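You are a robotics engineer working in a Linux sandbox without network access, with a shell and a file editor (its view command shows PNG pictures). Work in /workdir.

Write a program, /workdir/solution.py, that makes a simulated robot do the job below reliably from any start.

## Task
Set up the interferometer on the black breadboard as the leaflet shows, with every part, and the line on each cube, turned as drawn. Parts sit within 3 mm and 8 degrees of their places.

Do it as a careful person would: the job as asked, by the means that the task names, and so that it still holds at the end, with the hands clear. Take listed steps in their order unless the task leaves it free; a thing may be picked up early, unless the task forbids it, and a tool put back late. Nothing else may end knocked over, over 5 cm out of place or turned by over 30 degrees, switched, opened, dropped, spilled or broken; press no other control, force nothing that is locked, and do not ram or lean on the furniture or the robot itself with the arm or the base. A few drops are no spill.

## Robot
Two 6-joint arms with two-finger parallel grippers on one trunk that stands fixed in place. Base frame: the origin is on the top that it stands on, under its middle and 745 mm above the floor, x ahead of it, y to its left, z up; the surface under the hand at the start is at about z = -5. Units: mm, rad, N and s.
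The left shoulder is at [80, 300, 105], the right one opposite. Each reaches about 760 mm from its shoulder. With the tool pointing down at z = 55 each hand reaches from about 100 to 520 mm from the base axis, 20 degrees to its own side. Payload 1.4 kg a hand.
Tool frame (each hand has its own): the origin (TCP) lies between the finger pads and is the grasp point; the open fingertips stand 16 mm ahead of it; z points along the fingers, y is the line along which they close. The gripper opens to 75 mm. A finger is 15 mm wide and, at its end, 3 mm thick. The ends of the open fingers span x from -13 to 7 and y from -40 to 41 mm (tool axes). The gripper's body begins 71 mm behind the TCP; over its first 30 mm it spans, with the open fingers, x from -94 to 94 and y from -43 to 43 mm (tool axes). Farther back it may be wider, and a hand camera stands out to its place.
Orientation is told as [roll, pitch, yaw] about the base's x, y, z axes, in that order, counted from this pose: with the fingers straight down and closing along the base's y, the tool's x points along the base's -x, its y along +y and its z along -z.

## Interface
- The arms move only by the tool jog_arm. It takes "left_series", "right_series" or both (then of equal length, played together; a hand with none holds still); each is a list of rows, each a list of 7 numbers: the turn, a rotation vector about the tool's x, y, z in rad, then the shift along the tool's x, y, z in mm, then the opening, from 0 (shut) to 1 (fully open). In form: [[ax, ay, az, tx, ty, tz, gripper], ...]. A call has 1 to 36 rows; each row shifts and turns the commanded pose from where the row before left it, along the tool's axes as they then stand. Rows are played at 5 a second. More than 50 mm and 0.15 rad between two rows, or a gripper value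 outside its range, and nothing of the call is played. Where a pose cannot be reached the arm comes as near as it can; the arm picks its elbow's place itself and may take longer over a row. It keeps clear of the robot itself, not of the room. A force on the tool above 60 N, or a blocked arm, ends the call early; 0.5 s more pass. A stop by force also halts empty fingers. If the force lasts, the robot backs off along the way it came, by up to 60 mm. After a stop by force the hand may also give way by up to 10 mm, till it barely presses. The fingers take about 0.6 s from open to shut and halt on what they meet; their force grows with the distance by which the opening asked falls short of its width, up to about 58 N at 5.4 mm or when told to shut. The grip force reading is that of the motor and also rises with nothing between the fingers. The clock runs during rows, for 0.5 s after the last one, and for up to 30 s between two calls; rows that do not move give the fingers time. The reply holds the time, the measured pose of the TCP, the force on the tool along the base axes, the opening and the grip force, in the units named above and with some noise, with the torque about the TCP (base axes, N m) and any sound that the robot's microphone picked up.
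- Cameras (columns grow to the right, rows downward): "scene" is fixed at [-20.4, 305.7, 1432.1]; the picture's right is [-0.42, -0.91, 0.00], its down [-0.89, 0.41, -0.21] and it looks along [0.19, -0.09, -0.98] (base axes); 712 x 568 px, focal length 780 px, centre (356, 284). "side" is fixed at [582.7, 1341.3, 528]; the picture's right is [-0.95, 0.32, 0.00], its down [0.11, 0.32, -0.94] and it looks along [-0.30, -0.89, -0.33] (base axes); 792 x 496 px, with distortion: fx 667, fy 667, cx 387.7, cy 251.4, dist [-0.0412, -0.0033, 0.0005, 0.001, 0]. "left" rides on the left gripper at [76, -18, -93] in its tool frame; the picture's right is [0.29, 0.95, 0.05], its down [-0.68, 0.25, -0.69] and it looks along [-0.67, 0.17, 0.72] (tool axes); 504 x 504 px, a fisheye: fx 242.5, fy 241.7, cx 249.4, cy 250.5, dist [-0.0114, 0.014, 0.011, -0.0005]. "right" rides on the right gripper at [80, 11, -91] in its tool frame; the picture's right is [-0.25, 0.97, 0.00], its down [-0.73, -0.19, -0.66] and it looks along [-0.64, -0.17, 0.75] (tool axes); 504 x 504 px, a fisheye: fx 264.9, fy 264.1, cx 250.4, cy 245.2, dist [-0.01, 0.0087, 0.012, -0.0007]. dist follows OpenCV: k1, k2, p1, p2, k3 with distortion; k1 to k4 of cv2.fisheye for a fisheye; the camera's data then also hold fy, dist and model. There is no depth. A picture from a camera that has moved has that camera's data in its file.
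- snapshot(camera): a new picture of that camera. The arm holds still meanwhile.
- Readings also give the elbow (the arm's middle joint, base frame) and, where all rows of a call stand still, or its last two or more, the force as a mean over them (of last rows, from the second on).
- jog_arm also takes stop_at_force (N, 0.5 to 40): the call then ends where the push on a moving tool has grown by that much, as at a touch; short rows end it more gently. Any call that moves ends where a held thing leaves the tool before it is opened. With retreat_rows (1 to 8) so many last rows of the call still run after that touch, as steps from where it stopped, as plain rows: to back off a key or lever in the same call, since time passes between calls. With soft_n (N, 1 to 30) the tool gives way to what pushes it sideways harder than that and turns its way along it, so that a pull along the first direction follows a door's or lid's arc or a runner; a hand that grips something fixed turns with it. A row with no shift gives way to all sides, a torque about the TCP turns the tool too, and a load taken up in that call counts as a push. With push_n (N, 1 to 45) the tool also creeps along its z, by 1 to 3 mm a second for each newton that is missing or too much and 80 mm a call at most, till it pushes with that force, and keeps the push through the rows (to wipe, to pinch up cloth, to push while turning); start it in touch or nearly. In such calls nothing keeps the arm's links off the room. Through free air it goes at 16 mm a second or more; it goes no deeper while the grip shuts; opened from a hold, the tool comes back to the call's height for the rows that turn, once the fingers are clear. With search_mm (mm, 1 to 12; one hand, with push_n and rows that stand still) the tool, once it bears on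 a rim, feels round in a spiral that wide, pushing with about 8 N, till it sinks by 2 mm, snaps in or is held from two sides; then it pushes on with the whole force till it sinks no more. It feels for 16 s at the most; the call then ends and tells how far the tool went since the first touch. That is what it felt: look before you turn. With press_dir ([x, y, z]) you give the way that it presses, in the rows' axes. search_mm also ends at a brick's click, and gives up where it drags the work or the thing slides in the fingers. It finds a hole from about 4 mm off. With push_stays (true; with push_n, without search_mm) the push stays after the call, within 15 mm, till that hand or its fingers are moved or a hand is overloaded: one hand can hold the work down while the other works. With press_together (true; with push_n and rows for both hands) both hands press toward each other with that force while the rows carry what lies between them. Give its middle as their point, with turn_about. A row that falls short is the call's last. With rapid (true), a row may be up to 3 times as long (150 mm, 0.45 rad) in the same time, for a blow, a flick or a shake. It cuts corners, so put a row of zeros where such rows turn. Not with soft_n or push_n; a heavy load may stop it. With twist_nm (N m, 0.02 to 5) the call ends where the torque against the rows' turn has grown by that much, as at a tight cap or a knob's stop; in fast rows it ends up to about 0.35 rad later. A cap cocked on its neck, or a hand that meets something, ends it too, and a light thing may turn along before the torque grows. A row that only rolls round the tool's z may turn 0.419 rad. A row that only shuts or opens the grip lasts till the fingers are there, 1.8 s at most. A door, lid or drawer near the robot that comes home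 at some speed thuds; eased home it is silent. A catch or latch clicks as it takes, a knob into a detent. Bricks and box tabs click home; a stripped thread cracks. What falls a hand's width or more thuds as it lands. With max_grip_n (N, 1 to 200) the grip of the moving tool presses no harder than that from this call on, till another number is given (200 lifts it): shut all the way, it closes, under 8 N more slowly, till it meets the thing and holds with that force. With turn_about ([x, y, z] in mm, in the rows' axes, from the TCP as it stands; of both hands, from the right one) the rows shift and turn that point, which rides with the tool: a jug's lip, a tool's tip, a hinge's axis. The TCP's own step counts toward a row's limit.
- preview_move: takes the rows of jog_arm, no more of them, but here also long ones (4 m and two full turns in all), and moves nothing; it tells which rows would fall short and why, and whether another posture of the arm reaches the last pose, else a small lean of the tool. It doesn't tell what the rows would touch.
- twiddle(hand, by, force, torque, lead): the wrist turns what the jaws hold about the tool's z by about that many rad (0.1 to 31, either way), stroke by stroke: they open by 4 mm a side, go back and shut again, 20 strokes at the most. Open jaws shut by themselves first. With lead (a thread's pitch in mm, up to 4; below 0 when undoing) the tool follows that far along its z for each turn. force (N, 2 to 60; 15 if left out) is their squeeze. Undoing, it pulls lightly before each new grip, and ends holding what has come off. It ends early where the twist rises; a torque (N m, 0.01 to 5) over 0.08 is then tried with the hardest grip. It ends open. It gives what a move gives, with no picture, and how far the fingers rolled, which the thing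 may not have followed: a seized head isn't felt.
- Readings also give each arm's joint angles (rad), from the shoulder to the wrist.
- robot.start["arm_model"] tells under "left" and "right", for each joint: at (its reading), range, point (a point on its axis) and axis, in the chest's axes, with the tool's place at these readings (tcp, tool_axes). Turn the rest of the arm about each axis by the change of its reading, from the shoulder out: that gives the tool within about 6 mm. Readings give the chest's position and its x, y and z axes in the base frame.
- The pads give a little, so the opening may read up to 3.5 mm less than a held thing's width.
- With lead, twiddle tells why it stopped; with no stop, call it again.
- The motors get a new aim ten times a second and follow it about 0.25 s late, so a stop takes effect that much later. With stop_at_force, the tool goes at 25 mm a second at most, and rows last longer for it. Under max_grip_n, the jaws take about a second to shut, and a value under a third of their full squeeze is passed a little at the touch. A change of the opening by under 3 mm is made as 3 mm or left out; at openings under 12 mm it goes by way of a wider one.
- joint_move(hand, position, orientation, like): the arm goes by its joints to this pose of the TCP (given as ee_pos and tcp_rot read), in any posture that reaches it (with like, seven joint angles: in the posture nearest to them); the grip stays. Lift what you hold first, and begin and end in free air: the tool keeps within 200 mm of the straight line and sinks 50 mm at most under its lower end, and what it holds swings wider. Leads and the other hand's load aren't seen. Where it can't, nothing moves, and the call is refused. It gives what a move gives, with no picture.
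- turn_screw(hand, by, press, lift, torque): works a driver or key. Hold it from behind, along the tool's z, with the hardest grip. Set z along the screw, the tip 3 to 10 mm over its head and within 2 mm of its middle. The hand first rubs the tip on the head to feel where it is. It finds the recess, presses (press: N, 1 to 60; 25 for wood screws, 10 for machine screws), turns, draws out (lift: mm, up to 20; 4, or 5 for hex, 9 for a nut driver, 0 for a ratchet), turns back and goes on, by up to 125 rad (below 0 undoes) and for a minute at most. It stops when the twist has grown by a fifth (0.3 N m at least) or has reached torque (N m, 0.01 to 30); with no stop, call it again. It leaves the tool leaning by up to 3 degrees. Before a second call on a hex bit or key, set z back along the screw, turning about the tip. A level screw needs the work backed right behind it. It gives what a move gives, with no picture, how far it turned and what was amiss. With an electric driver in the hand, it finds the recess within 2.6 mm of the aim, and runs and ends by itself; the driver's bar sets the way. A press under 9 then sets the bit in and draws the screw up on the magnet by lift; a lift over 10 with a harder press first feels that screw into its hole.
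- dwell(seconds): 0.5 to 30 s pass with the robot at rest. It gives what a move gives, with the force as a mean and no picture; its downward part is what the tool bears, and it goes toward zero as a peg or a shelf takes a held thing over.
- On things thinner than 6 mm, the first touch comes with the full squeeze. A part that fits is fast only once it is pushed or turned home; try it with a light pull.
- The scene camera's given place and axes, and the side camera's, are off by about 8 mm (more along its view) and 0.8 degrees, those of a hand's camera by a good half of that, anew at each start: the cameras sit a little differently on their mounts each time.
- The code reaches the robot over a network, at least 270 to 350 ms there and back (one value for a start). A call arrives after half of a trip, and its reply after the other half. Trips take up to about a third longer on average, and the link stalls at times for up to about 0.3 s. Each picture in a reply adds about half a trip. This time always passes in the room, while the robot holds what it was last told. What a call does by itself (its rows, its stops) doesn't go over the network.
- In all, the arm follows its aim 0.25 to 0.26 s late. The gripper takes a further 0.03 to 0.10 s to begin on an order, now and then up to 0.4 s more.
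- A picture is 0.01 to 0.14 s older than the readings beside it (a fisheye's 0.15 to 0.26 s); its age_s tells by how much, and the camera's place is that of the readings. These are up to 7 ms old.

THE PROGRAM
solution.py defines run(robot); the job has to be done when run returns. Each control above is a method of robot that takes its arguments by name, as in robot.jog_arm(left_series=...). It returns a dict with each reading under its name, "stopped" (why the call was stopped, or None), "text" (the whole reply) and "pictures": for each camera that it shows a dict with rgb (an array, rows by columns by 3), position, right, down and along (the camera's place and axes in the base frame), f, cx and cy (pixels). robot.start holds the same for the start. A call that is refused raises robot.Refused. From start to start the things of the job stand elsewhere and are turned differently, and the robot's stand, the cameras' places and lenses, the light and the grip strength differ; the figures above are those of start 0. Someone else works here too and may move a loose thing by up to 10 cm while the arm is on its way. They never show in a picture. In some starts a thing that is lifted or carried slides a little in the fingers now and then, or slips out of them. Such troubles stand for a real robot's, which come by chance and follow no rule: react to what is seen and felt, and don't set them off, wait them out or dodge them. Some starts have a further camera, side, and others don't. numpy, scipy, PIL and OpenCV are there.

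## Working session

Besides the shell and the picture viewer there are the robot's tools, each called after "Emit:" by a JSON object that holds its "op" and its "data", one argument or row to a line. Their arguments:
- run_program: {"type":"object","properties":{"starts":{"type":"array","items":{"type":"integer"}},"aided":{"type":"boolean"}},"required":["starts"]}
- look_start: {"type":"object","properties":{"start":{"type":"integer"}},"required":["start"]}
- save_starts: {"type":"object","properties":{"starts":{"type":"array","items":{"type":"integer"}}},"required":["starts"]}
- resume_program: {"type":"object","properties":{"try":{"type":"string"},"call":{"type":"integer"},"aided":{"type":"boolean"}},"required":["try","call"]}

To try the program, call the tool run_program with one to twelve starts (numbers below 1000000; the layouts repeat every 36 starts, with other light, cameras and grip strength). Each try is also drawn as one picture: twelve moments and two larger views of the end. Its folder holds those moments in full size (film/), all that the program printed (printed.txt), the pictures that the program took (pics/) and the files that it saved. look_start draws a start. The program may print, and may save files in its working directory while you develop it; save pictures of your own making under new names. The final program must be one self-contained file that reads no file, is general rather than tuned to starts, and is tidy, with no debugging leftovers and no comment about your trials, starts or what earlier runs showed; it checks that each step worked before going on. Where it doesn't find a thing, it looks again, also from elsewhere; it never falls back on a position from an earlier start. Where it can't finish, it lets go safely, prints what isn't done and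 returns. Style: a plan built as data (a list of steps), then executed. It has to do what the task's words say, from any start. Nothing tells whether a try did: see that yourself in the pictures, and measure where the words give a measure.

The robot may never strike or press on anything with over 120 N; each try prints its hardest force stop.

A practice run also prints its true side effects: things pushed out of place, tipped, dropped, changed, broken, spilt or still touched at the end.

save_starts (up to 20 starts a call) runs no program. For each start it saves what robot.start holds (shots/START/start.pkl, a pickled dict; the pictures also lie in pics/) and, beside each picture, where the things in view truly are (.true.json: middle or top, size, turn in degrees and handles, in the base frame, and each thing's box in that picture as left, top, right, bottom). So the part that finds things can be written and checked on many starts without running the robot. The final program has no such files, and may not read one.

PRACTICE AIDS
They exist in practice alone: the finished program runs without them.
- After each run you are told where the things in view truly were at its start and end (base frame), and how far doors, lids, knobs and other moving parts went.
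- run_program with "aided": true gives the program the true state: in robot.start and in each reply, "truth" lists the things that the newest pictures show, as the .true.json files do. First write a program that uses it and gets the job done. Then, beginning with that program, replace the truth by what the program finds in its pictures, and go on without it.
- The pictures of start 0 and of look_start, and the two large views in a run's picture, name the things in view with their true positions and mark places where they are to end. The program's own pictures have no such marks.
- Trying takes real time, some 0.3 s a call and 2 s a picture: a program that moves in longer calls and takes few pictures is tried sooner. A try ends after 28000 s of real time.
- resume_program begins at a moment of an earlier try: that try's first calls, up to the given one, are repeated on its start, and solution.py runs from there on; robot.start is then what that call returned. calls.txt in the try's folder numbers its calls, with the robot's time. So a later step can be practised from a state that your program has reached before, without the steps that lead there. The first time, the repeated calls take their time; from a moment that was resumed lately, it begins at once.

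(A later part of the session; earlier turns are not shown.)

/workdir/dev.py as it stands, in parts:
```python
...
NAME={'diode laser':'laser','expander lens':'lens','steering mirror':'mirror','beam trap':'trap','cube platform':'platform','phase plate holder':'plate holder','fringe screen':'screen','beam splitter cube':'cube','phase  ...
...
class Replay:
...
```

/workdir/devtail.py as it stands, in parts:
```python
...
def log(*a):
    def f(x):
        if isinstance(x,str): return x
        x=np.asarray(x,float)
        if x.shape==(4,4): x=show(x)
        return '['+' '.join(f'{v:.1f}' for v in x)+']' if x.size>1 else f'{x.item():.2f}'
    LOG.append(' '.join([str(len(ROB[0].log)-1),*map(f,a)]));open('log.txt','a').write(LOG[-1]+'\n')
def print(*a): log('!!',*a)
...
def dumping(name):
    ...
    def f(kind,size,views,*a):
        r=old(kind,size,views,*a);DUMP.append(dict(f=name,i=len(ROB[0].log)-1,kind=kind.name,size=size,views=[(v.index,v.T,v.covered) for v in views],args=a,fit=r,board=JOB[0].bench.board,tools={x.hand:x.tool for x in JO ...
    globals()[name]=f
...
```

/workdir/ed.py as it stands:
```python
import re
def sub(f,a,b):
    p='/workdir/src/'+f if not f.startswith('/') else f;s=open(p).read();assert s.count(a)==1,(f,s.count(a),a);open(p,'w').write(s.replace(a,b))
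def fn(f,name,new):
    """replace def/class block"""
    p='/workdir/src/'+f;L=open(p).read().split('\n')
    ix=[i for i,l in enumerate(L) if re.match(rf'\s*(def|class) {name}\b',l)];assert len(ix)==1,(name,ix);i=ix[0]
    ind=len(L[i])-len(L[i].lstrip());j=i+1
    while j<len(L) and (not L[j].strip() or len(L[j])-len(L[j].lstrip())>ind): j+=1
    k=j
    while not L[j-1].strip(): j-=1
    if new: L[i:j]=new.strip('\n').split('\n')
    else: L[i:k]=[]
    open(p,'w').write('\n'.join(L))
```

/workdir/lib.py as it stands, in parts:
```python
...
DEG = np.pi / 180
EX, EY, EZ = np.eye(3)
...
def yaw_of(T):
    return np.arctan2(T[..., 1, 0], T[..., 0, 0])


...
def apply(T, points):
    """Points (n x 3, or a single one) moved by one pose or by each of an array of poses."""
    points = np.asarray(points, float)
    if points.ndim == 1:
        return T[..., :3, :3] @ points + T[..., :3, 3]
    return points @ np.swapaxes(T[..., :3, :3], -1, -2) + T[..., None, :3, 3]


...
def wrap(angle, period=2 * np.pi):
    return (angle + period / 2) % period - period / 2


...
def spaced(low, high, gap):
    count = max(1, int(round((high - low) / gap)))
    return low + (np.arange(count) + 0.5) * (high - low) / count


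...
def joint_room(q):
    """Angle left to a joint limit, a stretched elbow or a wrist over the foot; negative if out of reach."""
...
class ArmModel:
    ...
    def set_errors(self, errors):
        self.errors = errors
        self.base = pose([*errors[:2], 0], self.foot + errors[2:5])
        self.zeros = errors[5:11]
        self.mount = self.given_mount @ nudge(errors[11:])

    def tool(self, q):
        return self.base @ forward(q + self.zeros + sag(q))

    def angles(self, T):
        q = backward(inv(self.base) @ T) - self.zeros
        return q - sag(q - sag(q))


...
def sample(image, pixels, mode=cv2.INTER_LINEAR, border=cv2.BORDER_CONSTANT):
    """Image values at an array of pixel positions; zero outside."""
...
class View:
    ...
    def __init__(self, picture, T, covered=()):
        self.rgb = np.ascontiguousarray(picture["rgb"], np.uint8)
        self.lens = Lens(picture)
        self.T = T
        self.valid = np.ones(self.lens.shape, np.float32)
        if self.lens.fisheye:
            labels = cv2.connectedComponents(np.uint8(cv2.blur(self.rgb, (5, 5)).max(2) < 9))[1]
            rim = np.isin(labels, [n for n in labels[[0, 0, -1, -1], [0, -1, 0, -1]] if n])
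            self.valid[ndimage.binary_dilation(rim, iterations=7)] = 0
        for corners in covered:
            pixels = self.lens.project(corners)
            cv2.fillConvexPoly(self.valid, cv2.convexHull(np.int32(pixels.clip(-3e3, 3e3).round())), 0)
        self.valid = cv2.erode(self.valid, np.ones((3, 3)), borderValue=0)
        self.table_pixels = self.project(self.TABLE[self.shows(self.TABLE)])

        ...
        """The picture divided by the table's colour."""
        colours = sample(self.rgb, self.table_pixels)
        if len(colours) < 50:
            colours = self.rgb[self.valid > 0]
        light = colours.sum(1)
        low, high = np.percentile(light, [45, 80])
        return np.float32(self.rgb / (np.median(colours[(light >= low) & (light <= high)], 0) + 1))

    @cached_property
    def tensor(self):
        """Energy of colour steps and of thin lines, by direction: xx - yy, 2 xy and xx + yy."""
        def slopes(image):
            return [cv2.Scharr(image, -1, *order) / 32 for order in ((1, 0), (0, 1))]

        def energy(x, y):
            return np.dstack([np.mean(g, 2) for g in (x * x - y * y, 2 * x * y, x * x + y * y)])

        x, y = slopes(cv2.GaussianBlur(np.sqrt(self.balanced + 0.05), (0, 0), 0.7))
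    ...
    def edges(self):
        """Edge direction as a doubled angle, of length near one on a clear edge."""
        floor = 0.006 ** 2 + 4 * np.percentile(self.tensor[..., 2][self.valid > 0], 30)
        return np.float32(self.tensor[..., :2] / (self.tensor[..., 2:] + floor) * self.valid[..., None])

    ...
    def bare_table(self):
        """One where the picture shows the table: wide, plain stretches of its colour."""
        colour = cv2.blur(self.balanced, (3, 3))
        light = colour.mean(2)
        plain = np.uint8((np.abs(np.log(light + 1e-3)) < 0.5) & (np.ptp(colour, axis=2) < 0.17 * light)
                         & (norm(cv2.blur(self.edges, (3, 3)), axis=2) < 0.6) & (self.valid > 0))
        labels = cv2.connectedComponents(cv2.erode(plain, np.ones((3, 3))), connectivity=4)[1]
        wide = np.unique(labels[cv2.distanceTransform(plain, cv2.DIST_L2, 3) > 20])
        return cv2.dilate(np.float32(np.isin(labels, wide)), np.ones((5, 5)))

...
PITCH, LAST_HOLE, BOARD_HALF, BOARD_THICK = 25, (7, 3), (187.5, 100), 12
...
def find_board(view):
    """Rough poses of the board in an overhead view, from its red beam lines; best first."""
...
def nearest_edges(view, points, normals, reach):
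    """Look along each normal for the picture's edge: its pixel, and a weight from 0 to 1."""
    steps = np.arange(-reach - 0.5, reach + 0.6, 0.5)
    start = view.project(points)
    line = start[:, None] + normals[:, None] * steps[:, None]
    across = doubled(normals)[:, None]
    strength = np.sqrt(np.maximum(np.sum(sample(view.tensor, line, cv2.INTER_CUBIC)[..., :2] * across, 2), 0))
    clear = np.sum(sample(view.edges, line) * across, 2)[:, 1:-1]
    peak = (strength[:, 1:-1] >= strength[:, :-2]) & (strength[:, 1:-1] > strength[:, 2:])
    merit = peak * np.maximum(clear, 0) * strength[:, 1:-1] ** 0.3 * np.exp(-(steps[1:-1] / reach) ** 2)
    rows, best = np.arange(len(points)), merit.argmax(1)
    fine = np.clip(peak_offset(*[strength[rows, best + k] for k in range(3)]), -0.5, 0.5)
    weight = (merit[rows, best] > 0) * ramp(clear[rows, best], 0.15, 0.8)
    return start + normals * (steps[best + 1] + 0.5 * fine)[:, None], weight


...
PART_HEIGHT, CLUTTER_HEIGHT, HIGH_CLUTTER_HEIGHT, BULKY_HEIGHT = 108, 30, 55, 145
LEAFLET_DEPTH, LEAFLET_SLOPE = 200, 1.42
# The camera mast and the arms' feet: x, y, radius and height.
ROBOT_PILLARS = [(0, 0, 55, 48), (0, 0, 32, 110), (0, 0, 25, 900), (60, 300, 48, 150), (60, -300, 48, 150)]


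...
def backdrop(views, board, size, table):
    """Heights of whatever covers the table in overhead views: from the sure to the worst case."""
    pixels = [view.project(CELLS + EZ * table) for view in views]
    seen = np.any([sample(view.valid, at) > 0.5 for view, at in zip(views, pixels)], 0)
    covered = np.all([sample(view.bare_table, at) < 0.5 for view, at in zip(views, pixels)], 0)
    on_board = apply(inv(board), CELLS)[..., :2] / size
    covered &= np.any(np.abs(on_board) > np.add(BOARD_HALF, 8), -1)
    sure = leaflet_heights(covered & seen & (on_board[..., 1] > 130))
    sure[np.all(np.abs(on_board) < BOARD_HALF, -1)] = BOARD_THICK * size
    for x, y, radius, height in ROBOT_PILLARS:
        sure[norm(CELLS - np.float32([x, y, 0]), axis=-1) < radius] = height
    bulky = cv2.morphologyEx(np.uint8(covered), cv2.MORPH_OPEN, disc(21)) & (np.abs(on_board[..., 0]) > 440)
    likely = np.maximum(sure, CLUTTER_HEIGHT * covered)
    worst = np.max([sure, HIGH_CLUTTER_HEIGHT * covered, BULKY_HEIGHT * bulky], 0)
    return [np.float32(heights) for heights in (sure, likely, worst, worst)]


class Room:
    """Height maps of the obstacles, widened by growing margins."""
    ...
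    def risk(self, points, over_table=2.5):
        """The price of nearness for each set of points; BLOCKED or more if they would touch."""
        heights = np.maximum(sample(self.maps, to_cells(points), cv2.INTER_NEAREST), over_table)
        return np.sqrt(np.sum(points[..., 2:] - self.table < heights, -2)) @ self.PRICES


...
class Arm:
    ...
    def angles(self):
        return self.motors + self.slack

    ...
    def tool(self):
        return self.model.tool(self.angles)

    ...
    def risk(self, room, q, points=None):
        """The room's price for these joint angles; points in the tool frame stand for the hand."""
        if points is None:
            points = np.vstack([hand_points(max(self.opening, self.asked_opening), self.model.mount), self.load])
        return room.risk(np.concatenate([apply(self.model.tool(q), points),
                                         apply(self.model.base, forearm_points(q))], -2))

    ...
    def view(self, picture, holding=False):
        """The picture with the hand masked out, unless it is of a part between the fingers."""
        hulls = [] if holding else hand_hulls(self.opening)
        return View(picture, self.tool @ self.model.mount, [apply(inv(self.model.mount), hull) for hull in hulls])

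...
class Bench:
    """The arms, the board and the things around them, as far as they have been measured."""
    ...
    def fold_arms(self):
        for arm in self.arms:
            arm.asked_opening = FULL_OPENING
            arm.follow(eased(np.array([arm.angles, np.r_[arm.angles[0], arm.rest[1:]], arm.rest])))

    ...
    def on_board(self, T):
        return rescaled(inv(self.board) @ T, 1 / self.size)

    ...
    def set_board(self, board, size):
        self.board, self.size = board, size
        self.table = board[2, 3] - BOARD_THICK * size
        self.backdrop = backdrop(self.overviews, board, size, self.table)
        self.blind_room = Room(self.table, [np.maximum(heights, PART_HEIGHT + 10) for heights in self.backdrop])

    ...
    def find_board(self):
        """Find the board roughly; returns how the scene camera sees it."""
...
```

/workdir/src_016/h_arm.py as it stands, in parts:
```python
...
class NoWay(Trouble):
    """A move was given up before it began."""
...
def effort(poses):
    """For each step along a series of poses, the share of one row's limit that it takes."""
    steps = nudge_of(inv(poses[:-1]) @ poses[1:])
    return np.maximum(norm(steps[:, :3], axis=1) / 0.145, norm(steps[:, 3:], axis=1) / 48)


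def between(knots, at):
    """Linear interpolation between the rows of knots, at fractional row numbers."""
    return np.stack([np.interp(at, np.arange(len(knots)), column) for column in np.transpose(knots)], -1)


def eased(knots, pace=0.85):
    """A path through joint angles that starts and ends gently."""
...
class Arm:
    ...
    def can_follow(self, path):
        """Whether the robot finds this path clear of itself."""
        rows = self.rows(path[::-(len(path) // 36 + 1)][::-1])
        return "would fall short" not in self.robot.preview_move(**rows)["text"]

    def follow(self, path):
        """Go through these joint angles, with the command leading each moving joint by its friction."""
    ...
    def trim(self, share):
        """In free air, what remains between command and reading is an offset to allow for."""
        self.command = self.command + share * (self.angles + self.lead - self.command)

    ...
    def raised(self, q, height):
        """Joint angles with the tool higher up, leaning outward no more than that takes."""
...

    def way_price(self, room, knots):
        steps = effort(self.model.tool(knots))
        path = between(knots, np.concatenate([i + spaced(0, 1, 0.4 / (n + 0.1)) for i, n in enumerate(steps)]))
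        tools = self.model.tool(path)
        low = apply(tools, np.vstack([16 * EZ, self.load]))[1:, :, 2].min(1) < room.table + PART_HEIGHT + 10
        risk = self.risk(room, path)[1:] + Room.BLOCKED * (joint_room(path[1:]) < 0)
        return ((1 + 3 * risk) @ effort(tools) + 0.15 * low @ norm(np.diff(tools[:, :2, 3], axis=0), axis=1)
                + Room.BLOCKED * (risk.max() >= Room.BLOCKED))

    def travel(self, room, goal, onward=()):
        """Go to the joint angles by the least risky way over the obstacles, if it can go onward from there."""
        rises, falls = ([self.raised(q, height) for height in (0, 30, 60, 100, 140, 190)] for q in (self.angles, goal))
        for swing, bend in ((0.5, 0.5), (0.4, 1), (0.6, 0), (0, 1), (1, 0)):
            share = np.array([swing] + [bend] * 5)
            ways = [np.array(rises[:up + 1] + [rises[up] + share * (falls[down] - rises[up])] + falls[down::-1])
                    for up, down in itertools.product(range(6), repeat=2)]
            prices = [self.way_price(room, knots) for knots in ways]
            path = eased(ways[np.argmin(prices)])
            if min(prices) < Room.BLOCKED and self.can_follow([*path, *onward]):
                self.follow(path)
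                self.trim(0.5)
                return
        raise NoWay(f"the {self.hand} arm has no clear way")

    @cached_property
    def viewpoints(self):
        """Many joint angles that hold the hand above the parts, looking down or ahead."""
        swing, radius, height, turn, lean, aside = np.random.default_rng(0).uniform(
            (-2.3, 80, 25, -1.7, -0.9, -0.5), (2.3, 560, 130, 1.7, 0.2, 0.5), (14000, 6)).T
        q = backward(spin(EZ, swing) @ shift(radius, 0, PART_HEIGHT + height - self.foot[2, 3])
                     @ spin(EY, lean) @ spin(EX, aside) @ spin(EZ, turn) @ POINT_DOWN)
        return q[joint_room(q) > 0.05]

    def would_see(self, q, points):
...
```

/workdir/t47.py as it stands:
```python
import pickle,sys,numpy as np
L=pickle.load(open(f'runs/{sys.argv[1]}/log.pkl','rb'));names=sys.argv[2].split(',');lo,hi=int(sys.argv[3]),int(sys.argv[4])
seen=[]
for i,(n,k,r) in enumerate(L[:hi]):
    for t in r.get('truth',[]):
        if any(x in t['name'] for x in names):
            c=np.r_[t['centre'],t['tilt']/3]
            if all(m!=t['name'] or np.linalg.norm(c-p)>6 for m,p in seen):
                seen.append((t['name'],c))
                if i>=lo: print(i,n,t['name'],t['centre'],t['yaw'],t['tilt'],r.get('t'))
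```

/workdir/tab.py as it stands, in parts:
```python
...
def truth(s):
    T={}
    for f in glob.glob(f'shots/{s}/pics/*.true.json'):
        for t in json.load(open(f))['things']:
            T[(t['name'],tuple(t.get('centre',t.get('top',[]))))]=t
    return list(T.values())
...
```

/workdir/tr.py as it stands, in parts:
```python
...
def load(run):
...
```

View /workdir/runs/017_start6/film.png

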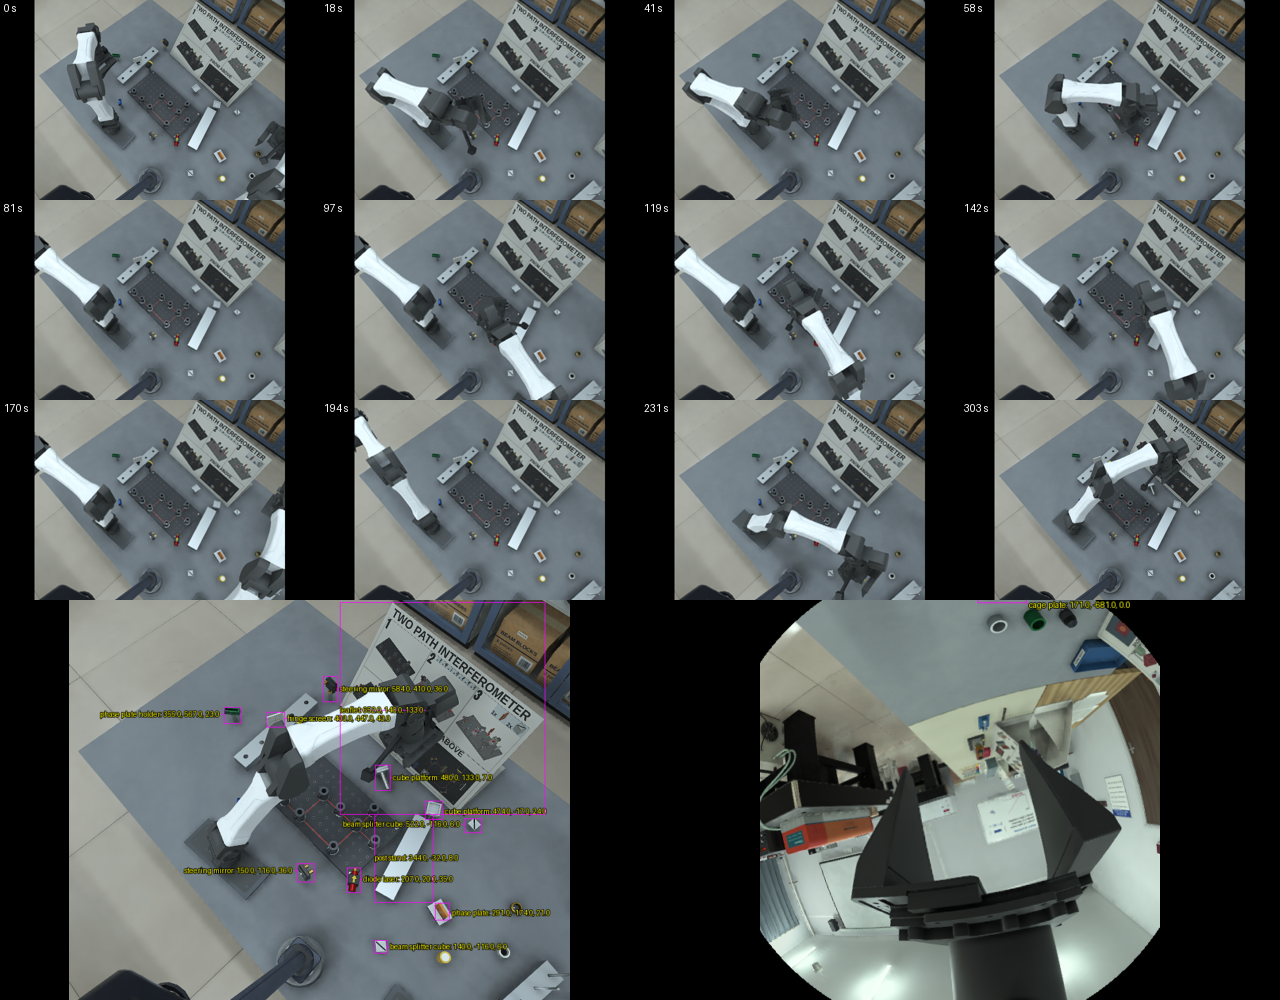

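```bash
cd /workdir; python - <<'E'
import json,glob
for f in glob.glob('shots/6/pics/*.true.json'):
    for t in json.load(open(f)):
        if 'leaflet' in t['name']: print(f,t)
E
python t47.py 010_start6 leaflet 0 200; cat > t49.py <<'E'
from tr import *
import sys
np.set_printoptions(precision=0)
L,D,arms,tools=load(sys.argv[1]);h=sys.argv[2]
for i,(n,k,r) in enumerate(L):
    if n=='jog_arm' and h+'_series' in k and i>int(sys.argv[3]):
        T=tools[h][i];print(i,r['t'],T[:3,3],T[:3,2]*100,r[h+'_contact_force'],[t['centre'] for t in L[min(i+1,len(L)-1)][2].get('truth',[]) if 'leaflet' in t['name'] and t['centre'][1]<-300])
E
python t49.py 017_start6 right 85
```

```text
8 jog_arm leaflet [652.0, 140.0, 133.0] -98.0 0 24.6
76 jog_arm leaflet [580.0, -571.0, 133.0] -92.0 0 174.0
86 135.1 [310. -40. 182.] [ 51.  45. -74.] [2.4, 1.6, 0.9] []
89 138.4 [304.  53. 178.] [ 46.  -3. -89.] [-2.6, -6.0, -3.8] []
92 148.3 [   3. -434.  176.] [-22. -21. -95.] [0.1, -1.4, 1.2] []
95 151.6 [ 150. -410.  199.] [ 18. -33. -92.] [-2.2, -1.7, 0.1] []
98 155.2 [ 304. -472.  183.] [ 36.  16. -92.] [-1.2, 1.6, -1.4] []
101 159.3 [ 533. -287.  157.] [ 28. -26. -92.] [9.3, 1.6, 3.8] []
104 162.6 [ 343. -320.  163.] [ 11. -45. -89.] [4.6, 0.8, 1.9] []
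107 169.9 [ 585. -279.  181.] [ 55. -20. -81.] [-4.4, -1.2, -2.1] [[580.0, -571.0, 133.0]]
110 177.5 [  36. -582.  307.] [ -1. -66. -75.] [1.4, -1.2, 0.6] []Traceback (most recent call last):
  File "<stdin>", line 4, in <module>
TypeError: string indices must be integers, not 'str'
```

```bash
cd /workdir; cat tab.py | head -20; cat > t50.py <<'E'
from dev import *
import glob
np.set_printoptions(precision=0)
Bs=pickle.load(open('boards.pkl','rb'))
for st in tab.S:
    if st>35: continue
    T=tab.truth(st);ls=[t for t in T if 'leaflet' in t['name']]
    for f in glob.glob(f'runs/01[067]_start{st}/log.pkl')[:1]:
        for n,k,r in pickle.load(open(f,'rb'))[:170]: ls+=[t for t in r.get('truth',[]) if 'leaflet' in t['name']]
    B,s=Bs[st][:2]
    u={int(t['centre'][1]//300):t for t in ls}
    parts=np.array([t['centre'] for t in T if t['name'] in NAME]);pb=apply(inv(B),parts)
    print(st,int(yaw_of(B)/DEG),[(t['centre'][:2],apply(inv(B),np.array(t['centre']))[:2],int(wrap(t['yaw']-yaw_of(B)/DEG,180))) for t in u.values()],'| u',pb[:,0].min().round(),pb[:,0].max().round(),'v',pb[:,1].min().round(),pb[:,1].max().round())
E
python t50.py | sed 's/array//g; s/\.0//g'
```

```text
import json,glob,pickle,os,collections
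import numpy as np
S=sorted(int(s) for s in os.listdir('shots'))
def truth(s):
    T={}
    for f in glob.glob(f'shots/{s}/pics/*.true.json'):
        for t in json.load(open(f))['things']:
            T[(t['name'],tuple(t.get('centre',t.get('top',[]))))]=t
    return list(T.values())
if __name__=='__main__':
  by=collections.defaultdict(list)
  for s in S:
    for t in truth(s): by[t['name']].append((s,t))
  for n,l in by.items():
    c=np.array([t['centre'] for s,t in l]); z=np.array([t['size'] for s,t in l])
    print(n,len(l),c.min(0),c.max(0),'size',z.min(0),z.max(0),set(t['tilt'] for s,t in l), set(k for s,t in l for k in t)-{'name','centre','size','yaw','tilt','foot_top_z','box'})
  for s in S:
    d=pickle.load(open(f'shots/{s}/start.pkl','rb'))
    T=truth(s)
    print(s,d['left_ee_pos'],d['left_tcp_rot'],d['right_ee_pos'],d['right_tcp_rot'],d['left_opening'],'side' in d['pictures'],min(t['foot_top_z'][0] for t in T), d['chest position'])
0 -94 [([651, 171], ([  4., 318.]), -1), ([595, -594], ([770., 320.]), -4)] | u -328 392 v -229 188
2 -89 [([627, -22], ([  4., 346.]), -2)] | u -386 395 v -174 211
3 -87 [([635, -155], ([ -6., 343.]), 0)] | u -389 333 v -218 179
4 -91 [([669, 141], ([ 35., 343.]), 0)] | u -281 449 v -155 257
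5 -90 [([659, -23], ([ -5., 338.]), 0), ([653, -763], ([736., 339.]), 0)] | u -383 373 v -227 220
6 -95 [([652, 140], ([ 24., 327.]), -2), ([580, -571], ([739., 318.]), 3)] | u -375 369 v -172 236
7 -90 [([580, 156], ([ 98., 292.]), 14), ([604, -511], ([765., 323.]), 3)] | u -250 399 v -259 268
8 -89 [([614, 109], ([-72., 312.]), 4), ([645, -690], ([728., 330.]), 2)] | u -358 406 v -281 192
9 -86 [([611, 32], ([ 29., 320.]), 8), ([677, -660], ([724., 342.]), 3)] | u -330 403 v -184 285
10 -95 [] | u -341 458 v -270 251
11 -96 [([571, -155], ([ 49., 323.]), 1)] | u -325 429 v -253 214
12 -86 [([646, -204], ([ 38., 359.]), 0)] | u -248 359 v -226 222
13 -90 [] | u -271 470 v -144 186
14 -88 [([606, 469], ([ 12., 354.]), -1)] | u -279 434 v -251 215
15 -93 [] | u -348 448 v -215 241
16 -96 [([614, -98], ([-29., 349.]), -3)] | u -333 337 v -235 203
17 -92 [] | u -376 386 v -207 166
18 -83 [] | u -311 420 v -283 151
19 -94 [] | u -360 389 v -188 203
20 -87 [] | u -369 461 v -174 126
21 -86 [([585, 296], ([-110.,  317.]), -5), ([638, -563], ([751., 318.]), 0)] | u -370 455 v -207 121
22 -87 [] | u -334 367 v -142 192
23 -87 [] | u -351 418 v -107 261
24 -91 [] | u -346 332 v -175 197
25 -83 [] | u -356 454 v -255 129
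26 -94 [] | u -307 381 v -156 197
27 -91 [] | u -362 424 v -248 184
28 -89 [] | u -339 426 v -216 166
29 -87 [] | u -305 416 v -225 122
30 -84 [([678, -118], ([  7., 337.]), 2)] | u -345 379 v -226 240
31 -96 [] | u -347 397 v -237 142
32 -96 [([681, 139], ([-17., 321.]), -1), ([601, -610], ([736., 321.]), 3)] | u -334 351 v -206 271
33 -86 [] | u -340 433 v -190 224
34 -94 [] | u -290 395 v -311 205
35 -89 [] | u -332 415 v -202 323
```

```bash
cd /workdir; python - <<'E'
from ed import *
sub('/workdir/devtail.py',"for v in views],args","for v in (views if isinstance(views,list) else [views])],args")
sub('g_room.py','''    sure[np.all(np.abs(on_board) < BOARD_HALF, -1)] = BOARD_THICK * size
''','''    far_corners = covered & (np.abs(size * on_board[..., 0]) > FAR_CORNER[0])
    sure[far_corners] = np.clip(LEAFLET_SLOPE * (size * on_board[far_corners, 1] - FAR_CORNER[1]), 0, 300)
    sure[np.all(np.abs(on_board) < BOARD_HALF, -1)] = BOARD_THICK * size
''')
sub('g_room.py','''LEAFLET_DEPTH, LEAFLET_SLOPE = 200, 1.42
''','''LEAFLET_DEPTH, LEAFLET_SLOPE = 200, 1.42
# Whatever stands this far beside and behind the board's middle may be another kit's leaflet.
FAR_CORNER = (485, 205)
''')
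sub('d_camera.py','self.valid = np.ones(self.lens.shape, np.float32)','self.valid = np.ones(self.lens.shape, np.uint8)')
sub('d_camera.py','''    @cached_property
    def tensor(self):''','''    @lru_cache(maxsize=8)
    def tensor(self):''')
sub('d_camera.py','''        floor = 0.006 ** 2 + 4 * np.percentile(self.tensor[..., 2][self.valid > 0], 30)
        return np.float32(self.tensor[..., :2] / (self.tensor[..., 2:] + floor) * self.valid[..., None])''','''        directed, energy = np.split(self.tensor(), [2], 2)
        floor = 0.006 ** 2 + 4 * np.percentile(energy[self.valid > 0], 30)
        return np.float32(directed / (energy + floor) * self.valid[..., None])''')
sub('d_camera.py','cv2.dilate(np.float32(np.isin(labels, wide))','cv2.dilate(np.uint8(np.isin(labels, wide))')
sub('f_match.py','sample(view.tensor, line','sample(view.tensor(), line')
E
grep -n "valid\|bare_table\|tensor" src/*.py | grep -v "^src/d_camera" | cut -c1-170; ./build.sh devtail.py
cat > t52.py <<'E'
from tr import *
import lib
lib.log=lambda *a:None
L,D,arms,tools=load('016_start7')
R=Replay('016_start7');b=Bench(R);b.fold_arms();b.find_board();b.scene_pose=D['scene']
for v in b.overviews: v.T=D['scene']
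b.set_board(D['board'],D['size'])
a=b.arms[0];a.model.set_errors(D['errors']['left'])
for i in range(140,156): print(i,L[i][0],list(L[i][1]),L[i][2].get('text','')[:300] if L[i][0]=='preview_move' else '')
a.command=a.motors=a.model.angles(tools['left'][147]);print(a.motors/DEG,a.tool[:3,3],joint_room(a.motors),a.risk(b.room(),a.motors))
for room in (b.room(),b.blind_room):
  for s in np.linspace(0,1,11):
    q=a.motors+s*(a.rest-a.motors);print(s,a.model.tool(q)[:3,3],a.risk(room,q),joint_room(q))
E
python t52.py
```

```text
src/c_kinematics.py:46:    with np.errstate(invalid="ignore"):
src/f_match.py:42:        shown = sample(view.valid, at).mean(1)
src/f_match.py:48:            known += share * sample(view.valid, at).mean(1)
src/f_match.py:71:    strength = np.sqrt(np.maximum(np.sum(sample(view.tensor(), line, cv2.INTER_CUBIC)[..., :2] * across, 2), 0))
src/g_room.py:51:    seen = np.any([sample(view.valid, at) > 0.5 for view, at in zip(views, pixels)], 0)
src/g_room.py:52:    covered = np.all([sample(view.bare_table, at) < 0.5 for view, at in zip(views, pixels)], 0)
src/g_search.py:10:        gaps = cv2.distanceTransform(np.uint8(view.paints[paint] * (1 - view.bare_table) < 75), cv2.DIST_L2, 3)
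src/g_search.py:11:        weight = sample(view.valid, pixels) * (view.lens.focal[0] / distance) ** 2
src/g_search.py:94:        sums = cv2.integral(view.paints[paint] * (1 - view.bare_table) / 255, sdepth=cv2.CV_32F)
src/h_arm.py:205:        return sample(cv2.erode(self.first_view.valid, np.ones((49, 49))), pixels) > 0.9, offsets
140 jog_arm ['left_series'] 
141 snapshot ['camera'] 
142 preview_move ['left_series'] every row is in reach
143 jog_arm ['left_series'] 
144 snapshot ['camera'] 
145 preview_move ['left_series'] every row is in reach
146 jog_arm ['left_series'] 
147 snapshot ['camera'] 
148 preview_move ['left_series'] left hand would fall short: row 17, 18, 19, 20, 21, 22, 23, 24, 25, 26, 27, 28, 29, 30, 31, 32, 33, 34 (row 17: the arm would meet the robot's body; short by 37.0 mm and 0.087 rad; another posture of the arm reaches the last pose)
149 preview_move ['left_series'] left hand would fall short: row 18, 19, 20, 21, 22, 23, 24, 25, 26, 27, 28, 29, 30, 31, 32, 33, 34, 35 (row 18: the arm would meet the robot's body; short by 36.0 mm and 0.07 rad; another posture of the arm reaches the last pose)
150 preview_move ['left_series'] left hand would fall short: row 7, 8, 9, 10, 11, 12, 13, 14, 15, 16, 17, 18, 19, 20, 21, 22, 23, 24, 25, 26, 27, 28, 29, 30, 31 (row 7: the arm would meet the robot's body; short by 4.0 mm and 0.052 rad; another posture of the arm reaches the last pose)
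151 preview_move ['left_series'] left hand would fall short: row 21, 22, 23, 24, 25, 26, 27, 28, 29, 30, 31, 32 (row 21: the arm would meet the robot's body; short by 39.0 mm and 0.087 rad; another posture of the arm reaches the last pose)
152 preview_move ['left_series'] left hand would fall short: row 4, 5, 6, 7, 8, 9, 10, 11, 12, 13, 14, 15, 16, 17, 18 (row 4: the arm would meet the robot's body; short by 16.0 mm and 0.175 rad; another posture of the arm reaches the last pose)
153 preview_move ['left_series'] left hand would fall short: row 11, 12, 13, 14, 15, 16, 17, 18, 19 (row 11: the arm would meet the robot's body; short by 65.0 mm and 0.157 rad; another posture of the arm reaches the last pose)
154 preview_move ['left_series'] left hand would fall short: row 5, 6, 7, 8, 9, 10, 11, 12, 13, 14, 15, 16, 17, 18, 19, 20, 21, 22, 23, 24 (row 5: the arm would meet the robot's body; short by 14.0 mm and 0.052 rad; another posture of the arm reaches the last pose)
155 preview_move ['left_series'] every row is in reach
[-134.46  -17.87   20.7    69.63   -0.09   58.75] [-87.49  99.12 167.21] 0.2332790537815197 0.0
0.0 [-87.3   98.86 167.43] 0.0 0.2332790537815197
0.1 [ -2.61  53.48 182.29] 4267.515176805776 0.31552668889593116
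0.2 [ 94.75  43.61 197.36] 1424.9384385646688 0.3113973833035035
0.30000000000000004 [190.22  71.96 212.37] 0.0 0.3072680777110759
0.4 [269.18 135.45 227.13] 0.0 0.30313877211864826
0.5 [319.13 225.56 241.47] 0.0 0.29900946652622085
0.6000000000000001 [331.61 329.53 255.33] 0.0 0.2948801609337932
0.7000000000000001 [303.58 432.14 268.74] 0.0 0.2907508553413656
0.8 [238.03 517.94 281.84] 0.0 0.28662154974893794
0.9 [143.66 573.55 294.87] 0.0 0.2824922441565103
1.0 [ 33.85 589.74 308.12] 0.0 0.2783629385640827
0.0 [-87.3   98.86 167.43] 0.0 0.2332790537815197
0.1 [ -2.61  53.48 182.29] 4267.515176805776 0.31552668889593116
0.2 [ 94.75  43.61 197.36] 1424.9384385646688 0.3113973833035035
0.30000000000000004 [190.22  71.96 212.37] 0.0 0.3072680777110759
0.4 [269.18 135.45 227.13] 0.0 0.30313877211864826
0.5 [319.13 225.56 241.47] 0.0 0.29900946652622085
0.6000000000000001 [331.61 329.53 255.33] 0.0 0.2948801609337932
0.7000000000000001 [303.58 432.14 268.74] 0.0 0.2907508553413656
0.8 [238.03 517.94 281.84] 0.0 0.28662154974893794
0.9 [143.66 573.55 294.87] 0.0 0.2824922441565103
1.0 [ 33.85 589.74 308.12] 0.0 0.2783629385640827
```

```bash
cd /workdir; python - <<'E'
from ed import *
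s=open('/workdir/src/h_arm.py').read()
a=s.index('    def way_price(self');b=s.index('    @cached_property\n    def viewpoints')
s=s[:a]+'''    def way_price(self, room, knots):
        """The price of a path for its length and its risks. It may lead out of a tight spot, but into none."""
        steps = effort(self.model.tool(knots))
        path = between(knots, np.concatenate([i + spaced(0, 1, 0.4 / (n + 0.1)) for i, n in enumerate(steps)]))
        tools = self.model.tool(path)
        low = apply(tools, np.vstack([16 * EZ, self.load]))[1:, :, 2].min(1) < room.table + PART_HEIGHT + 10
        risk = self.risk(room, path) + Room.BLOCKED * (joint_room(path) < 0)
        risk[np.logical_and.accumulate(risk >= Room.BLOCKED)] /= 20
        return ((1 + 3 * risk[1:]) @ effort(tools) + 0.15 * low @ norm(np.diff(tools[:, :2, 3], axis=0), axis=1)
                + Room.BLOCKED * (risk.max() >= Room.BLOCKED))

    def ways(self, goal):
        """Families of paths to these joint angles, from the direct to the roundabout."""
        rises, falls = ([self.raised(q, height) for height in (0, 30, 60, 100, 140, 190)] for q in (self.angles, goal))
        for swing, bend in ((0.5, 0.5), (0.4, 1), (0.6, 0), (0, 1), (1, 0)):
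            share = np.array([swing] + [bend] * 5)
            yield [rises[:up + 1] + [rises[up] + share * (falls[down] - rises[up])] + falls[down::-1]
                   for up, down in itertools.product(range(6), repeat=2)]
        for postures in self.viewpoints[:120, 1:].reshape(3, -1, 5):
            yield [rises[:4] + [np.r_[self.angles[0], q], np.r_[goal[0], q]] + falls[3::-1] for q in postures]

    def travel(self, room, goal, onward=()):
        """Go to the joint angles by the least risky way over the obstacles, if it can go onward from there."""
        for ways in self.ways(goal):
            prices = [self.way_price(room, np.array(knots)) for knots in ways]
            path = eased(np.array(ways[np.argmin(prices)]))
            if min(prices) < Room.BLOCKED and self.can_follow([*path, *onward]):
                self.follow(path)
                self.trim(0.5)
                return
        raise NoWay(f"the {self.hand} arm has no clear way")

'''+s[b:]
s=s.replace("return q[joint_room(q) > 0.05]","return q[(joint_room(q) > 0.05) & (self.side * q[:, 0] > -1.4)]")
open('/workdir/src/h_arm.py','w').write(s)
E
./build.sh devtail.py; python -c "import solution"
```

```text
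(no output)
```

Emit:
{"op": "run_program", "data": {
  "starts": [21,2,4,6],
  "aided": true
}}

```text
start 21: the program ran to its end; ended at 1111 s after 532 calls; force stops 0; side effects: none; picture: runs/018_start21/film.png
truly, at the start (base frame, mm): diode laser middle [248.0, 342.0, 39.0], turned 98.0 degrees; expander lens middle [149.0, 202.0, 40.0], turned -62.0 degrees; cube platform middle [304.0, -170.0, 28.0], turned 112.0 degrees; cube platform middle [72.0, 101.0, 28.0], turned 155.0 degrees; steering mirror middle [334.0, -285.0, 40.0], turned 179.0 degrees; steering mirror middle [273.0, -257.0, 40.0], turned -160.0 degrees; phase plate holder middle [229.0, 536.0, 27.0], turned 145.0 degrees; fringe screen middle [264.0, 428.0, 47.0], turned 100.0 degrees; beam trap middle [382.0, 93.0, 39.0], turned -117.0 degrees; beam splitter cube middle [86.0, -15.0, 11.0], turned -178.0 degrees; beam splitter cube middle [354.0, -177.0, 11.0], turned -172.0 degrees; phase plate middle [391.0, 253.0, 25.0], turned 177.0 degrees; objective cell middle [417.0, -304.0, 8.0], turned -96.0 degrees; phase plate stand middle [391.0, 253.0, 6.0], turned -3.0 degrees; target cell middle [342.0, -368.0, 8.0], turned -78.0 degrees; cage rod middle [333.0, -440.0, 63.0], turned -95.0 degrees
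truly, at the end (base frame, mm): diode laser middle [192.0, 290.0, 55.0], turned -88.0 degrees; cube platform middle [289.0, 61.0, 44.0], turned 5.0 degrees; cube platform middle [199.0, 173.0, 44.0], turned 93.0 degrees; steering mirror middle [204.0, 53.0, 56.0], turned 138.0 degrees; steering mirror middle [283.0, 180.0, 56.0], turned -41.0 degrees; phase plate holder middle [286.0, 119.0, 43.0], turned -177.0 degrees; fringe screen middle [293.0, 1.0, 59.0], turned 4.0 degrees; beam trap middle [347.0, 64.0, 54.0], turned -87.0 degrees; beam splitter cube middle [289.0, 61.0, 81.0], turned 95.0 degrees; beam splitter cube middle [199.0, 173.0, 81.0], turned -87.0 degrees; phase plate middle [286.0, 120.0, 83.0], turned -177.0 degrees; post stand middle [315.0, -67.0, 12.0], turned -71.0 degrees; lamp puck middle [261.0, -345.0, 15.0], turned -126.0 degrees; cage rod middle [204.0, -430.0, 63.0], turned -95.0 degrees; objective cell middle [417.0, -304.0, 8.0], turned -96.0 degrees; target cell middle [342.0, -368.0, 8.0], turned -78.0 degrees
532 !! All parts are seated as drawn. 532 cpu 138.32 MB 720.16

start 2: the program ran to its end; ended at 1164 s after 559 calls; force stops 0; side effects: none; picture: runs/018_start2/film.png
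truly, at the start (base frame, mm): diode laser middle [303.0, 365.0, 30.0], turned -5.0 degrees; expander lens middle [134.0, -418.0, 32.0], turned -156.0 degrees; cube platform middle [466.0, -313.0, 20.0], turned 110.0 degrees; cube platform middle [495.0, -399.0, 20.0], turned 84.0 degrees; steering mirror middle [441.0, 30.0, 32.0], turned -106.0 degrees; steering mirror middle [177.0, -175.0, 32.0], turned -96.0 degrees; phase plate holder middle [102.0, 157.0, 19.0], turned 174.0 degrees; fringe screen middle [361.0, 176.0, 38.0], turned -133.0 degrees; beam trap middle [187.0, -5.0, 30.0], turned -164.0 degrees; beam splitter cube middle [369.0, -342.0, 3.0], turned -134.0 degrees; beam splitter cube middle [131.0, -97.0, 3.0], turned 56.0 degrees; phase plate middle [373.0, -233.0, 17.0], turned 88.0 degrees; phase plate stand middle [373.0, -233.0, -2.0], turned -94.0 degrees; post stand middle [361.0, 176.0, 4.0], turned -95.0 degrees; post stand middle [230.0, -255.0, 4.0], turned -115.0 degrees; objective cell middle [424.0, -472.0, 0.0], turned -137.0 degrees
truly, at the end (base frame, mm): diode laser middle [228.0, 107.0, 46.0], turned -90.0 degrees; cube platform middle [229.0, -9.0, 36.0], turned 3.0 degrees; cube platform middle [314.0, -125.0, 36.0], turned 91.0 degrees; steering mirror middle [313.0, -6.0, 48.0], turned -42.0 degrees; steering mirror middle [229.0, -128.0, 48.0], turned 136.0 degrees; phase plate holder middle [312.0, -66.0, 35.0], turned -1.0 degrees; fringe screen middle [314.0, -184.0, 50.0], turned -179.0 degrees; beam trap middle [371.0, -124.0, 46.0], turned -90.0 degrees; beam splitter cube middle [313.0, -125.0, 72.0], turned -89.0 degrees; beam splitter cube middle [229.0, -8.0, 72.0], turned -87.0 degrees; phase plate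 middle [313.0, -67.0, 75.0], turned -1.0 degrees; post stand middle [230.0, -255.0, 4.0], turned -115.0 degrees; phase plate stand middle [371.0, -233.0, -2.0], turned -92.0 degrees; cage rod middle [276.0, -616.0, 57.0], turned -92.0 degrees; lamp puck middle [214.0, -572.0, 6.0], turned -112.0 degrees; cage rod middle [320.0, -618.0, 57.0], turned -92.0 degrees
559 !! All parts are seated as drawn. 559 cpu 133.23 MB 704.70

start 4: the program ran to its end; ended at 1110 s after 556 calls; force stops 0; side effects: none; picture: runs/018_start4/film.png
truly, at the start (base frame, mm): diode laser middle [455.0, -151.0, 35.0], turned 58.0 degrees; expander lens middle [363.0, -264.0, 37.0], turned 62.0 degrees; cube platform middle [500.0, 348.0, 24.0], turned 125.0 degrees; cube platform middle [450.0, 247.0, 24.0], turned 53.0 degrees; steering mirror middle [216.0, 47.0, 37.0], turned -119.0 degrees; steering mirror middle [493.0, 463.0, 37.0], turned -100.0 degrees; phase plate holder middle [437.0, 59.0, 23.0], turned 145.0 degrees; fringe screen middle [275.0, 416.0, 44.0], turned -135.0 degrees; beam trap middle [572.0, -243.0, 35.0], turned -150.0 degrees; beam splitter cube middle [366.0, -163.0, 5.0], turned 158.0 degrees; beam splitter cube middle [162.0, -150.0, 5.0], turned -83.0 degrees; phase plate middle [514.0, 190.0, 21.0], turned -55.0 degrees; objective cell middle [426.0, -267.0, 2.0], turned -132.0 degrees; cage rod middle [400.0, -409.0, 55.0], turned -100.0 degrees; cage rod middle [359.0, -402.0, 55.0], turned -100.0 degrees; cage rod middle [441.0, -416.0, 55.0], turned -100.0 degrees
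truly, at the end (base frame, mm): diode laser middle [455.0, -151.0, 35.0], turned 58.0 degrees; expander lens middle [363.0, -264.0, 37.0], turned 62.0 degrees; cube platform middle [340.0, 71.0, 41.0], turned -2.0 degrees; cube platform middle [256.0, 201.0, 41.0], turned -3.0 degrees; steering mirror middle [346.0, 199.0, 54.0], turned -48.0 degrees; steering mirror middle [493.0, 463.0, 37.0], turned -100.0 degrees; phase plate holder middle [342.0, 134.0, 40.0], turned 178.0 degrees; fringe screen middle [275.0, 416.0, 44.0], turned -135.0 degrees; beam trap middle [352.0, -28.0, 13.0], turned -106.0 degrees; beam splitter cube middle [366.0, -163.0, 5.0], turned 158.0 degrees; beam splitter cube middle [162.0, -150.0, 5.0], turned -83.0 degrees; phase plate middle [514.0, 190.0, 21.0], turned -55.0 degrees; post stand middle [351.0, -64.0, 7.0], turned -92.0 degrees; objective cell middle [426.0, -267.0, 2.0], turned -132.0 degrees; target cell middle [301.0, -277.0, 2.0], turned -124.0 degrees; phase plate stand middle [514.0, 190.0, 1.0], turned 125.0 degrees
556 !! Traceback (most recent call last):
  File "solution.py", line 1856, in attempt
    carry.complete()
    ~~~~~~~~~~~~~~^^
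  File "solution.py", line 1767, in complete
    self.locate(view.at(sel 556 cpu 123.27 MB 785.54

start 6: the program ran to its end; ended at 1129 s after 564 calls; force stops 0; side effects: none; picture: runs/018_start6/film.png
truly, at the start (base frame, mm): diode laser middle [207.0, 20.0, 35.0], turned 30.0 degrees; expander lens middle [169.0, 347.0, 36.0], turned 43.0 degrees; cube platform middle [477.0, 114.0, 24.0], turned 167.0 degrees; cube platform middle [474.0, -17.0, 24.0], turned 24.0 degrees; steering mirror middle [584.0, 410.0, 36.0], turned 78.0 degrees; steering mirror middle [150.0, 116.0, 36.0], turned -104.0 degrees; phase plate holder middle [355.0, 567.0, 23.0], turned -55.0 degrees; fringe screen middle [403.0, 447.0, 43.0], turned 153.0 degrees; beam trap middle [421.0, 383.0, 34.0], turned 100.0 degrees; beam splitter cube middle [522.0, -116.0, 6.0], turned -11.0 degrees; beam splitter cube middle [140.0, -116.0, 6.0], turned 44.0 degrees; phase plate middle [291.0, -174.0, 21.0], turned 69.0 degrees; objective cell middle [415.0, -303.0, 3.0], turned -40.0 degrees; target cell middle [312.0, -332.0, 3.0], turned -85.0 degrees; cage rod middle [331.0, -428.0, 60.0], turned -103.0 degrees; cage rod middle [288.0, -417.0, 60.0], turned -103.0 degrees
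truly, at the end (base frame, mm): diode laser middle [266.0, 346.0, 51.0], turned -95.0 degrees; expander lens middle [260.0, 288.0, 52.0], turned -4.0 degrees; cube platform middle [255.0, 229.0, 40.0], turned 174.0 degrees; cube platform middle [326.0, 103.0, 40.0], turned 85.0 degrees; steering mirror middle [242.0, 109.0, 52.0], turned 129.0 degrees; steering mirror middle [340.0, 223.0, 52.0], turned -52.0 degrees; phase plate holder middle [332.0, 162.0, 39.0], turned -5.0 degrees; fringe screen middle [321.0, 44.0, 55.0], turned 175.0 degrees; beam trap middle [385.0, 97.0, 50.0], turned -94.0 degrees; beam splitter cube middle [163.0, -80.0, 6.0], turned -120.0 degrees; beam splitter cube middle [326.0, 102.0, 77.0], turned 85.0 degrees; phase plate middle [333.0, 162.0, 79.0], turned 176.0 degrees; phase plate stand middle [292.0, -174.0, 2.0], turned -110.0 degrees; post stand middle [344.0, -32.0, 8.0], turned 101.0 degrees; lamp puck middle [214.0, -236.0, 10.0], turned -149.0 degrees; objective cell middle [415.0, -303.0, 3.0], turned -40.0 degrees
564 !! Traceback (most recent call last):
  File "solution.py", line 1856, in attempt
    carry.complete()
    ~~~~~~~~~~~~~~^^
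  File "solution.py", line 1762, in complete
    self.take()
    ~~~~~~~ 564 cpu 120.34 MB 772.59
```

```bash
cd /workdir; cat > brief.sh <<'E'
#!/bin/bash
for d in "$@"; do echo "--- $d"; grep -E '==|MISS|!!|cpu|Error|Trouble|NoWay' runs/$d/log.txt | awk '{ if ($2=="MISS") {m++} else { if (m) printf " MISSx" m; m=0; if ($2=="==") {sub(/\[.*/,""); n=split($0,w," "); printf " | %s %s%s %s %s/%d", w[1], w[3], (n>8?"-h":""), substr(w[n-4],1,1), w[n-3], w[n-1]} else printf "\n%s\n", substr($0,1,150)} }' | grep -v '^$' | uniq -c | sed 's/^ *1 //'; done
E
chmod +x brief.sh; ./brief.sh 018_start{21,2,4,6}; grep -B14 Traceback runs/018_start4/log.txt | head -16; tail -5 runs/018_start4/log.txt;  grep -B14 Traceback runs/018_start6/log.txt | head -16
```

```text
--- 018_start21
 | 155 trap l 2.29/-24 | 176 lens l 2.65/6 | 197 laser l 5.50/-6 | 220 platform r 2.24/-24 MISSx2 | 261 platform r 3.89/-12 | 285 plate-h l 4.11/-36 | 309 mirror r 3.07/-36 | 336 screen l 1.57/-18 MISSx1 | 370 mirror r 4.29/-6 | 392 plate l 5.59/-24 | 422 cube r 15.20/-36 | 449 cube r 18.43/6 | 468 cube l 5.25/-6
532 !! All parts are seated as drawn.
532 cpu 138.32 MB 720.16
--- 018_start2
 | 152 trap l 2.90/-42 MISSx2 | 193 mirror r 1.43/-30 | 217 mirror r 4.78/0 | 240 platform r 4.50/0 | 260 platform r 5.37/-24 MISSx2 | 297 plate-h l 5.36/-12 MISSx1 | 332 screen r 2.12/-36 | 363 lens r 2.87/-18 MISSx6 | 436 laser l 3.79/-6 | 459 plate r 5.01/-24 | 482 cube r 5.66/-6 | 501 cube r 5.44/0
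559 !! All parts are seated as drawn.
559 cpu 133.23 MB 704.70
--- 018_start4
 | 146 plate-h l 4.50/-24 | 168 mirror l 2.16/-18 | 193 platform l 2.19/-12 | 222 platform l 3.77/-12 | 245 trap r 3.49/-42 MISSx31
527 !! Setback: the trap isn't where it was expected.
556 !! Traceback (most recent call last):
556 cpu 123.27 MB 785.54
--- 018_start6
 | 152 platform l 4.57/-18 | 174 platform r 5.92/-30 | 197 plate-h l 5.16/-6 | 225 trap l 3.87/-24 MISSx5 | 296 mirror l 3.33/-18 MISSx1 | 332 screen l 1.48/-30 | 357 mirror l 3.26/-36 | 385 lens l 2.75/6 | 410 laser l 0.81/-12 MISSx1 | 443 plate l 4.87/-30 | 466 cube l 5.43/-6 | 490 cube r 9.53/-36 | 510 cube l 6.05/-6
523 !! Setback: the fingers didn't close on the cube.
564 !! Traceback (most recent call last):
564 cpu 120.34 MB 772.59
512 lower 27.32 [8.0 8.1 35.4]
512 MISS
515 held [2.4 2.4] [0.0 -0.0 -0.0 -0.0 -0.0 -0.0] [0.0 -0.0 0.0]
520 over [-0.1 -0.2 2.9] [0.2 0.1 0.1]
521 lower 27.32 [-0.6 -0.8 28.1]
522 lower 19.32 [-0.9 -2.1 19.6]
523 lower -3.00 [0.6 -3.8 -2.3]
527 look 0.11 [0.0 0.0 3.4 2.4 -1.5 -0.2]
527 !! Setback: the trap isn't where it was expected.
556 confirm mirror [5.3 4.1 4.0] [0.0 0.0 -45.8 -25.3 12.5 4.1]
556 confirm platform [4.2 4.9 4.0] [0.0 0.0 0.1 100.1 12.4 3.8]
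556 confirm platform [6.0 5.6 4.0] [0.0 0.0 89.3 -25.0 -75.2 3.6]
556 confirm plate holder [5.4 4.5 4.0] [0.0 0.0 179.7 37.4 12.2 3.6]
556 confirm trap [0.5 1.0 4.0] [0.0 0.0 -2.3 162.0 12.7 3.8]
556 !! Traceback (most recent call last):
  File "solution.py", line 1856, in attempt
    sums = cv2.integral(view.paints[paint] * (1 - view.bare_table) / 255, sdepth=cv2.CV_32F)
cv2.error: OpenCV(4.12.0) /io/opencv/modules/imgproc/src/sumpixels.dispatch.cpp:408: error: (-210:Unsupported format or combination of formats)  in function 'integral'


556 cpu 123.27 MB 785.54
520 closed -23.71 [0.4 0.7 0.1 0.2 -0.6 0.6]
523 !! Setback: the fingers didn't close on the cube.
564 confirm cube [6.8 6.2 4.0] [-0.0 -0.0 -179.4 100.9 12.2 61.4]
564 confirm lens [5.1 4.6 4.0] [-0.0 -0.0 -178.8 -87.5 -75.3 4.3]
564 confirm laser [4.0 4.1 4.0] [0.0 0.0 -0.5 -150.0 -75.4 3.8]
564 confirm trap [5.3 4.7 4.0] [0.0 0.0 -88.7 100.2 75.0 4.1]
564 confirm mirror [4.4 3.8 4.0] [0.0 0.0 -46.0 -25.2 12.5 3.8]
564 confirm mirror [5.0 3.7 4.0] [0.0 0.0 134.4 99.9 -74.9 4.1]
564 confirm plate holder [2.3 2.7 4.0] [-0.0 -0.0 -179.2 37.7 12.3 3.0]
564 confirm plate [5.3 5.2 4.0] [0.0 0.0 1.1 37.6 12.8 53.9]
564 confirm cube [0.2 0.1 4.0] [0.0 0.0 152.6 361.5 -79.3 -12.5]
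564 confirm platform [5.6 5.0 4.0] [0.0 0.0 179.0 -25.1 -75.2 3.9]
564 confirm screen [4.2 5.0 4.0] [-0.0 -0.0 -179.5 162.6 12.7 4.1]
564 confirm platform [3.2 4.2 4.0] [-0.0 -0.0 -179.6 100.2 12.1 3.9]
564 !! Traceback (most recent call last):
  File "solution.py", line 1856, in attempt
```

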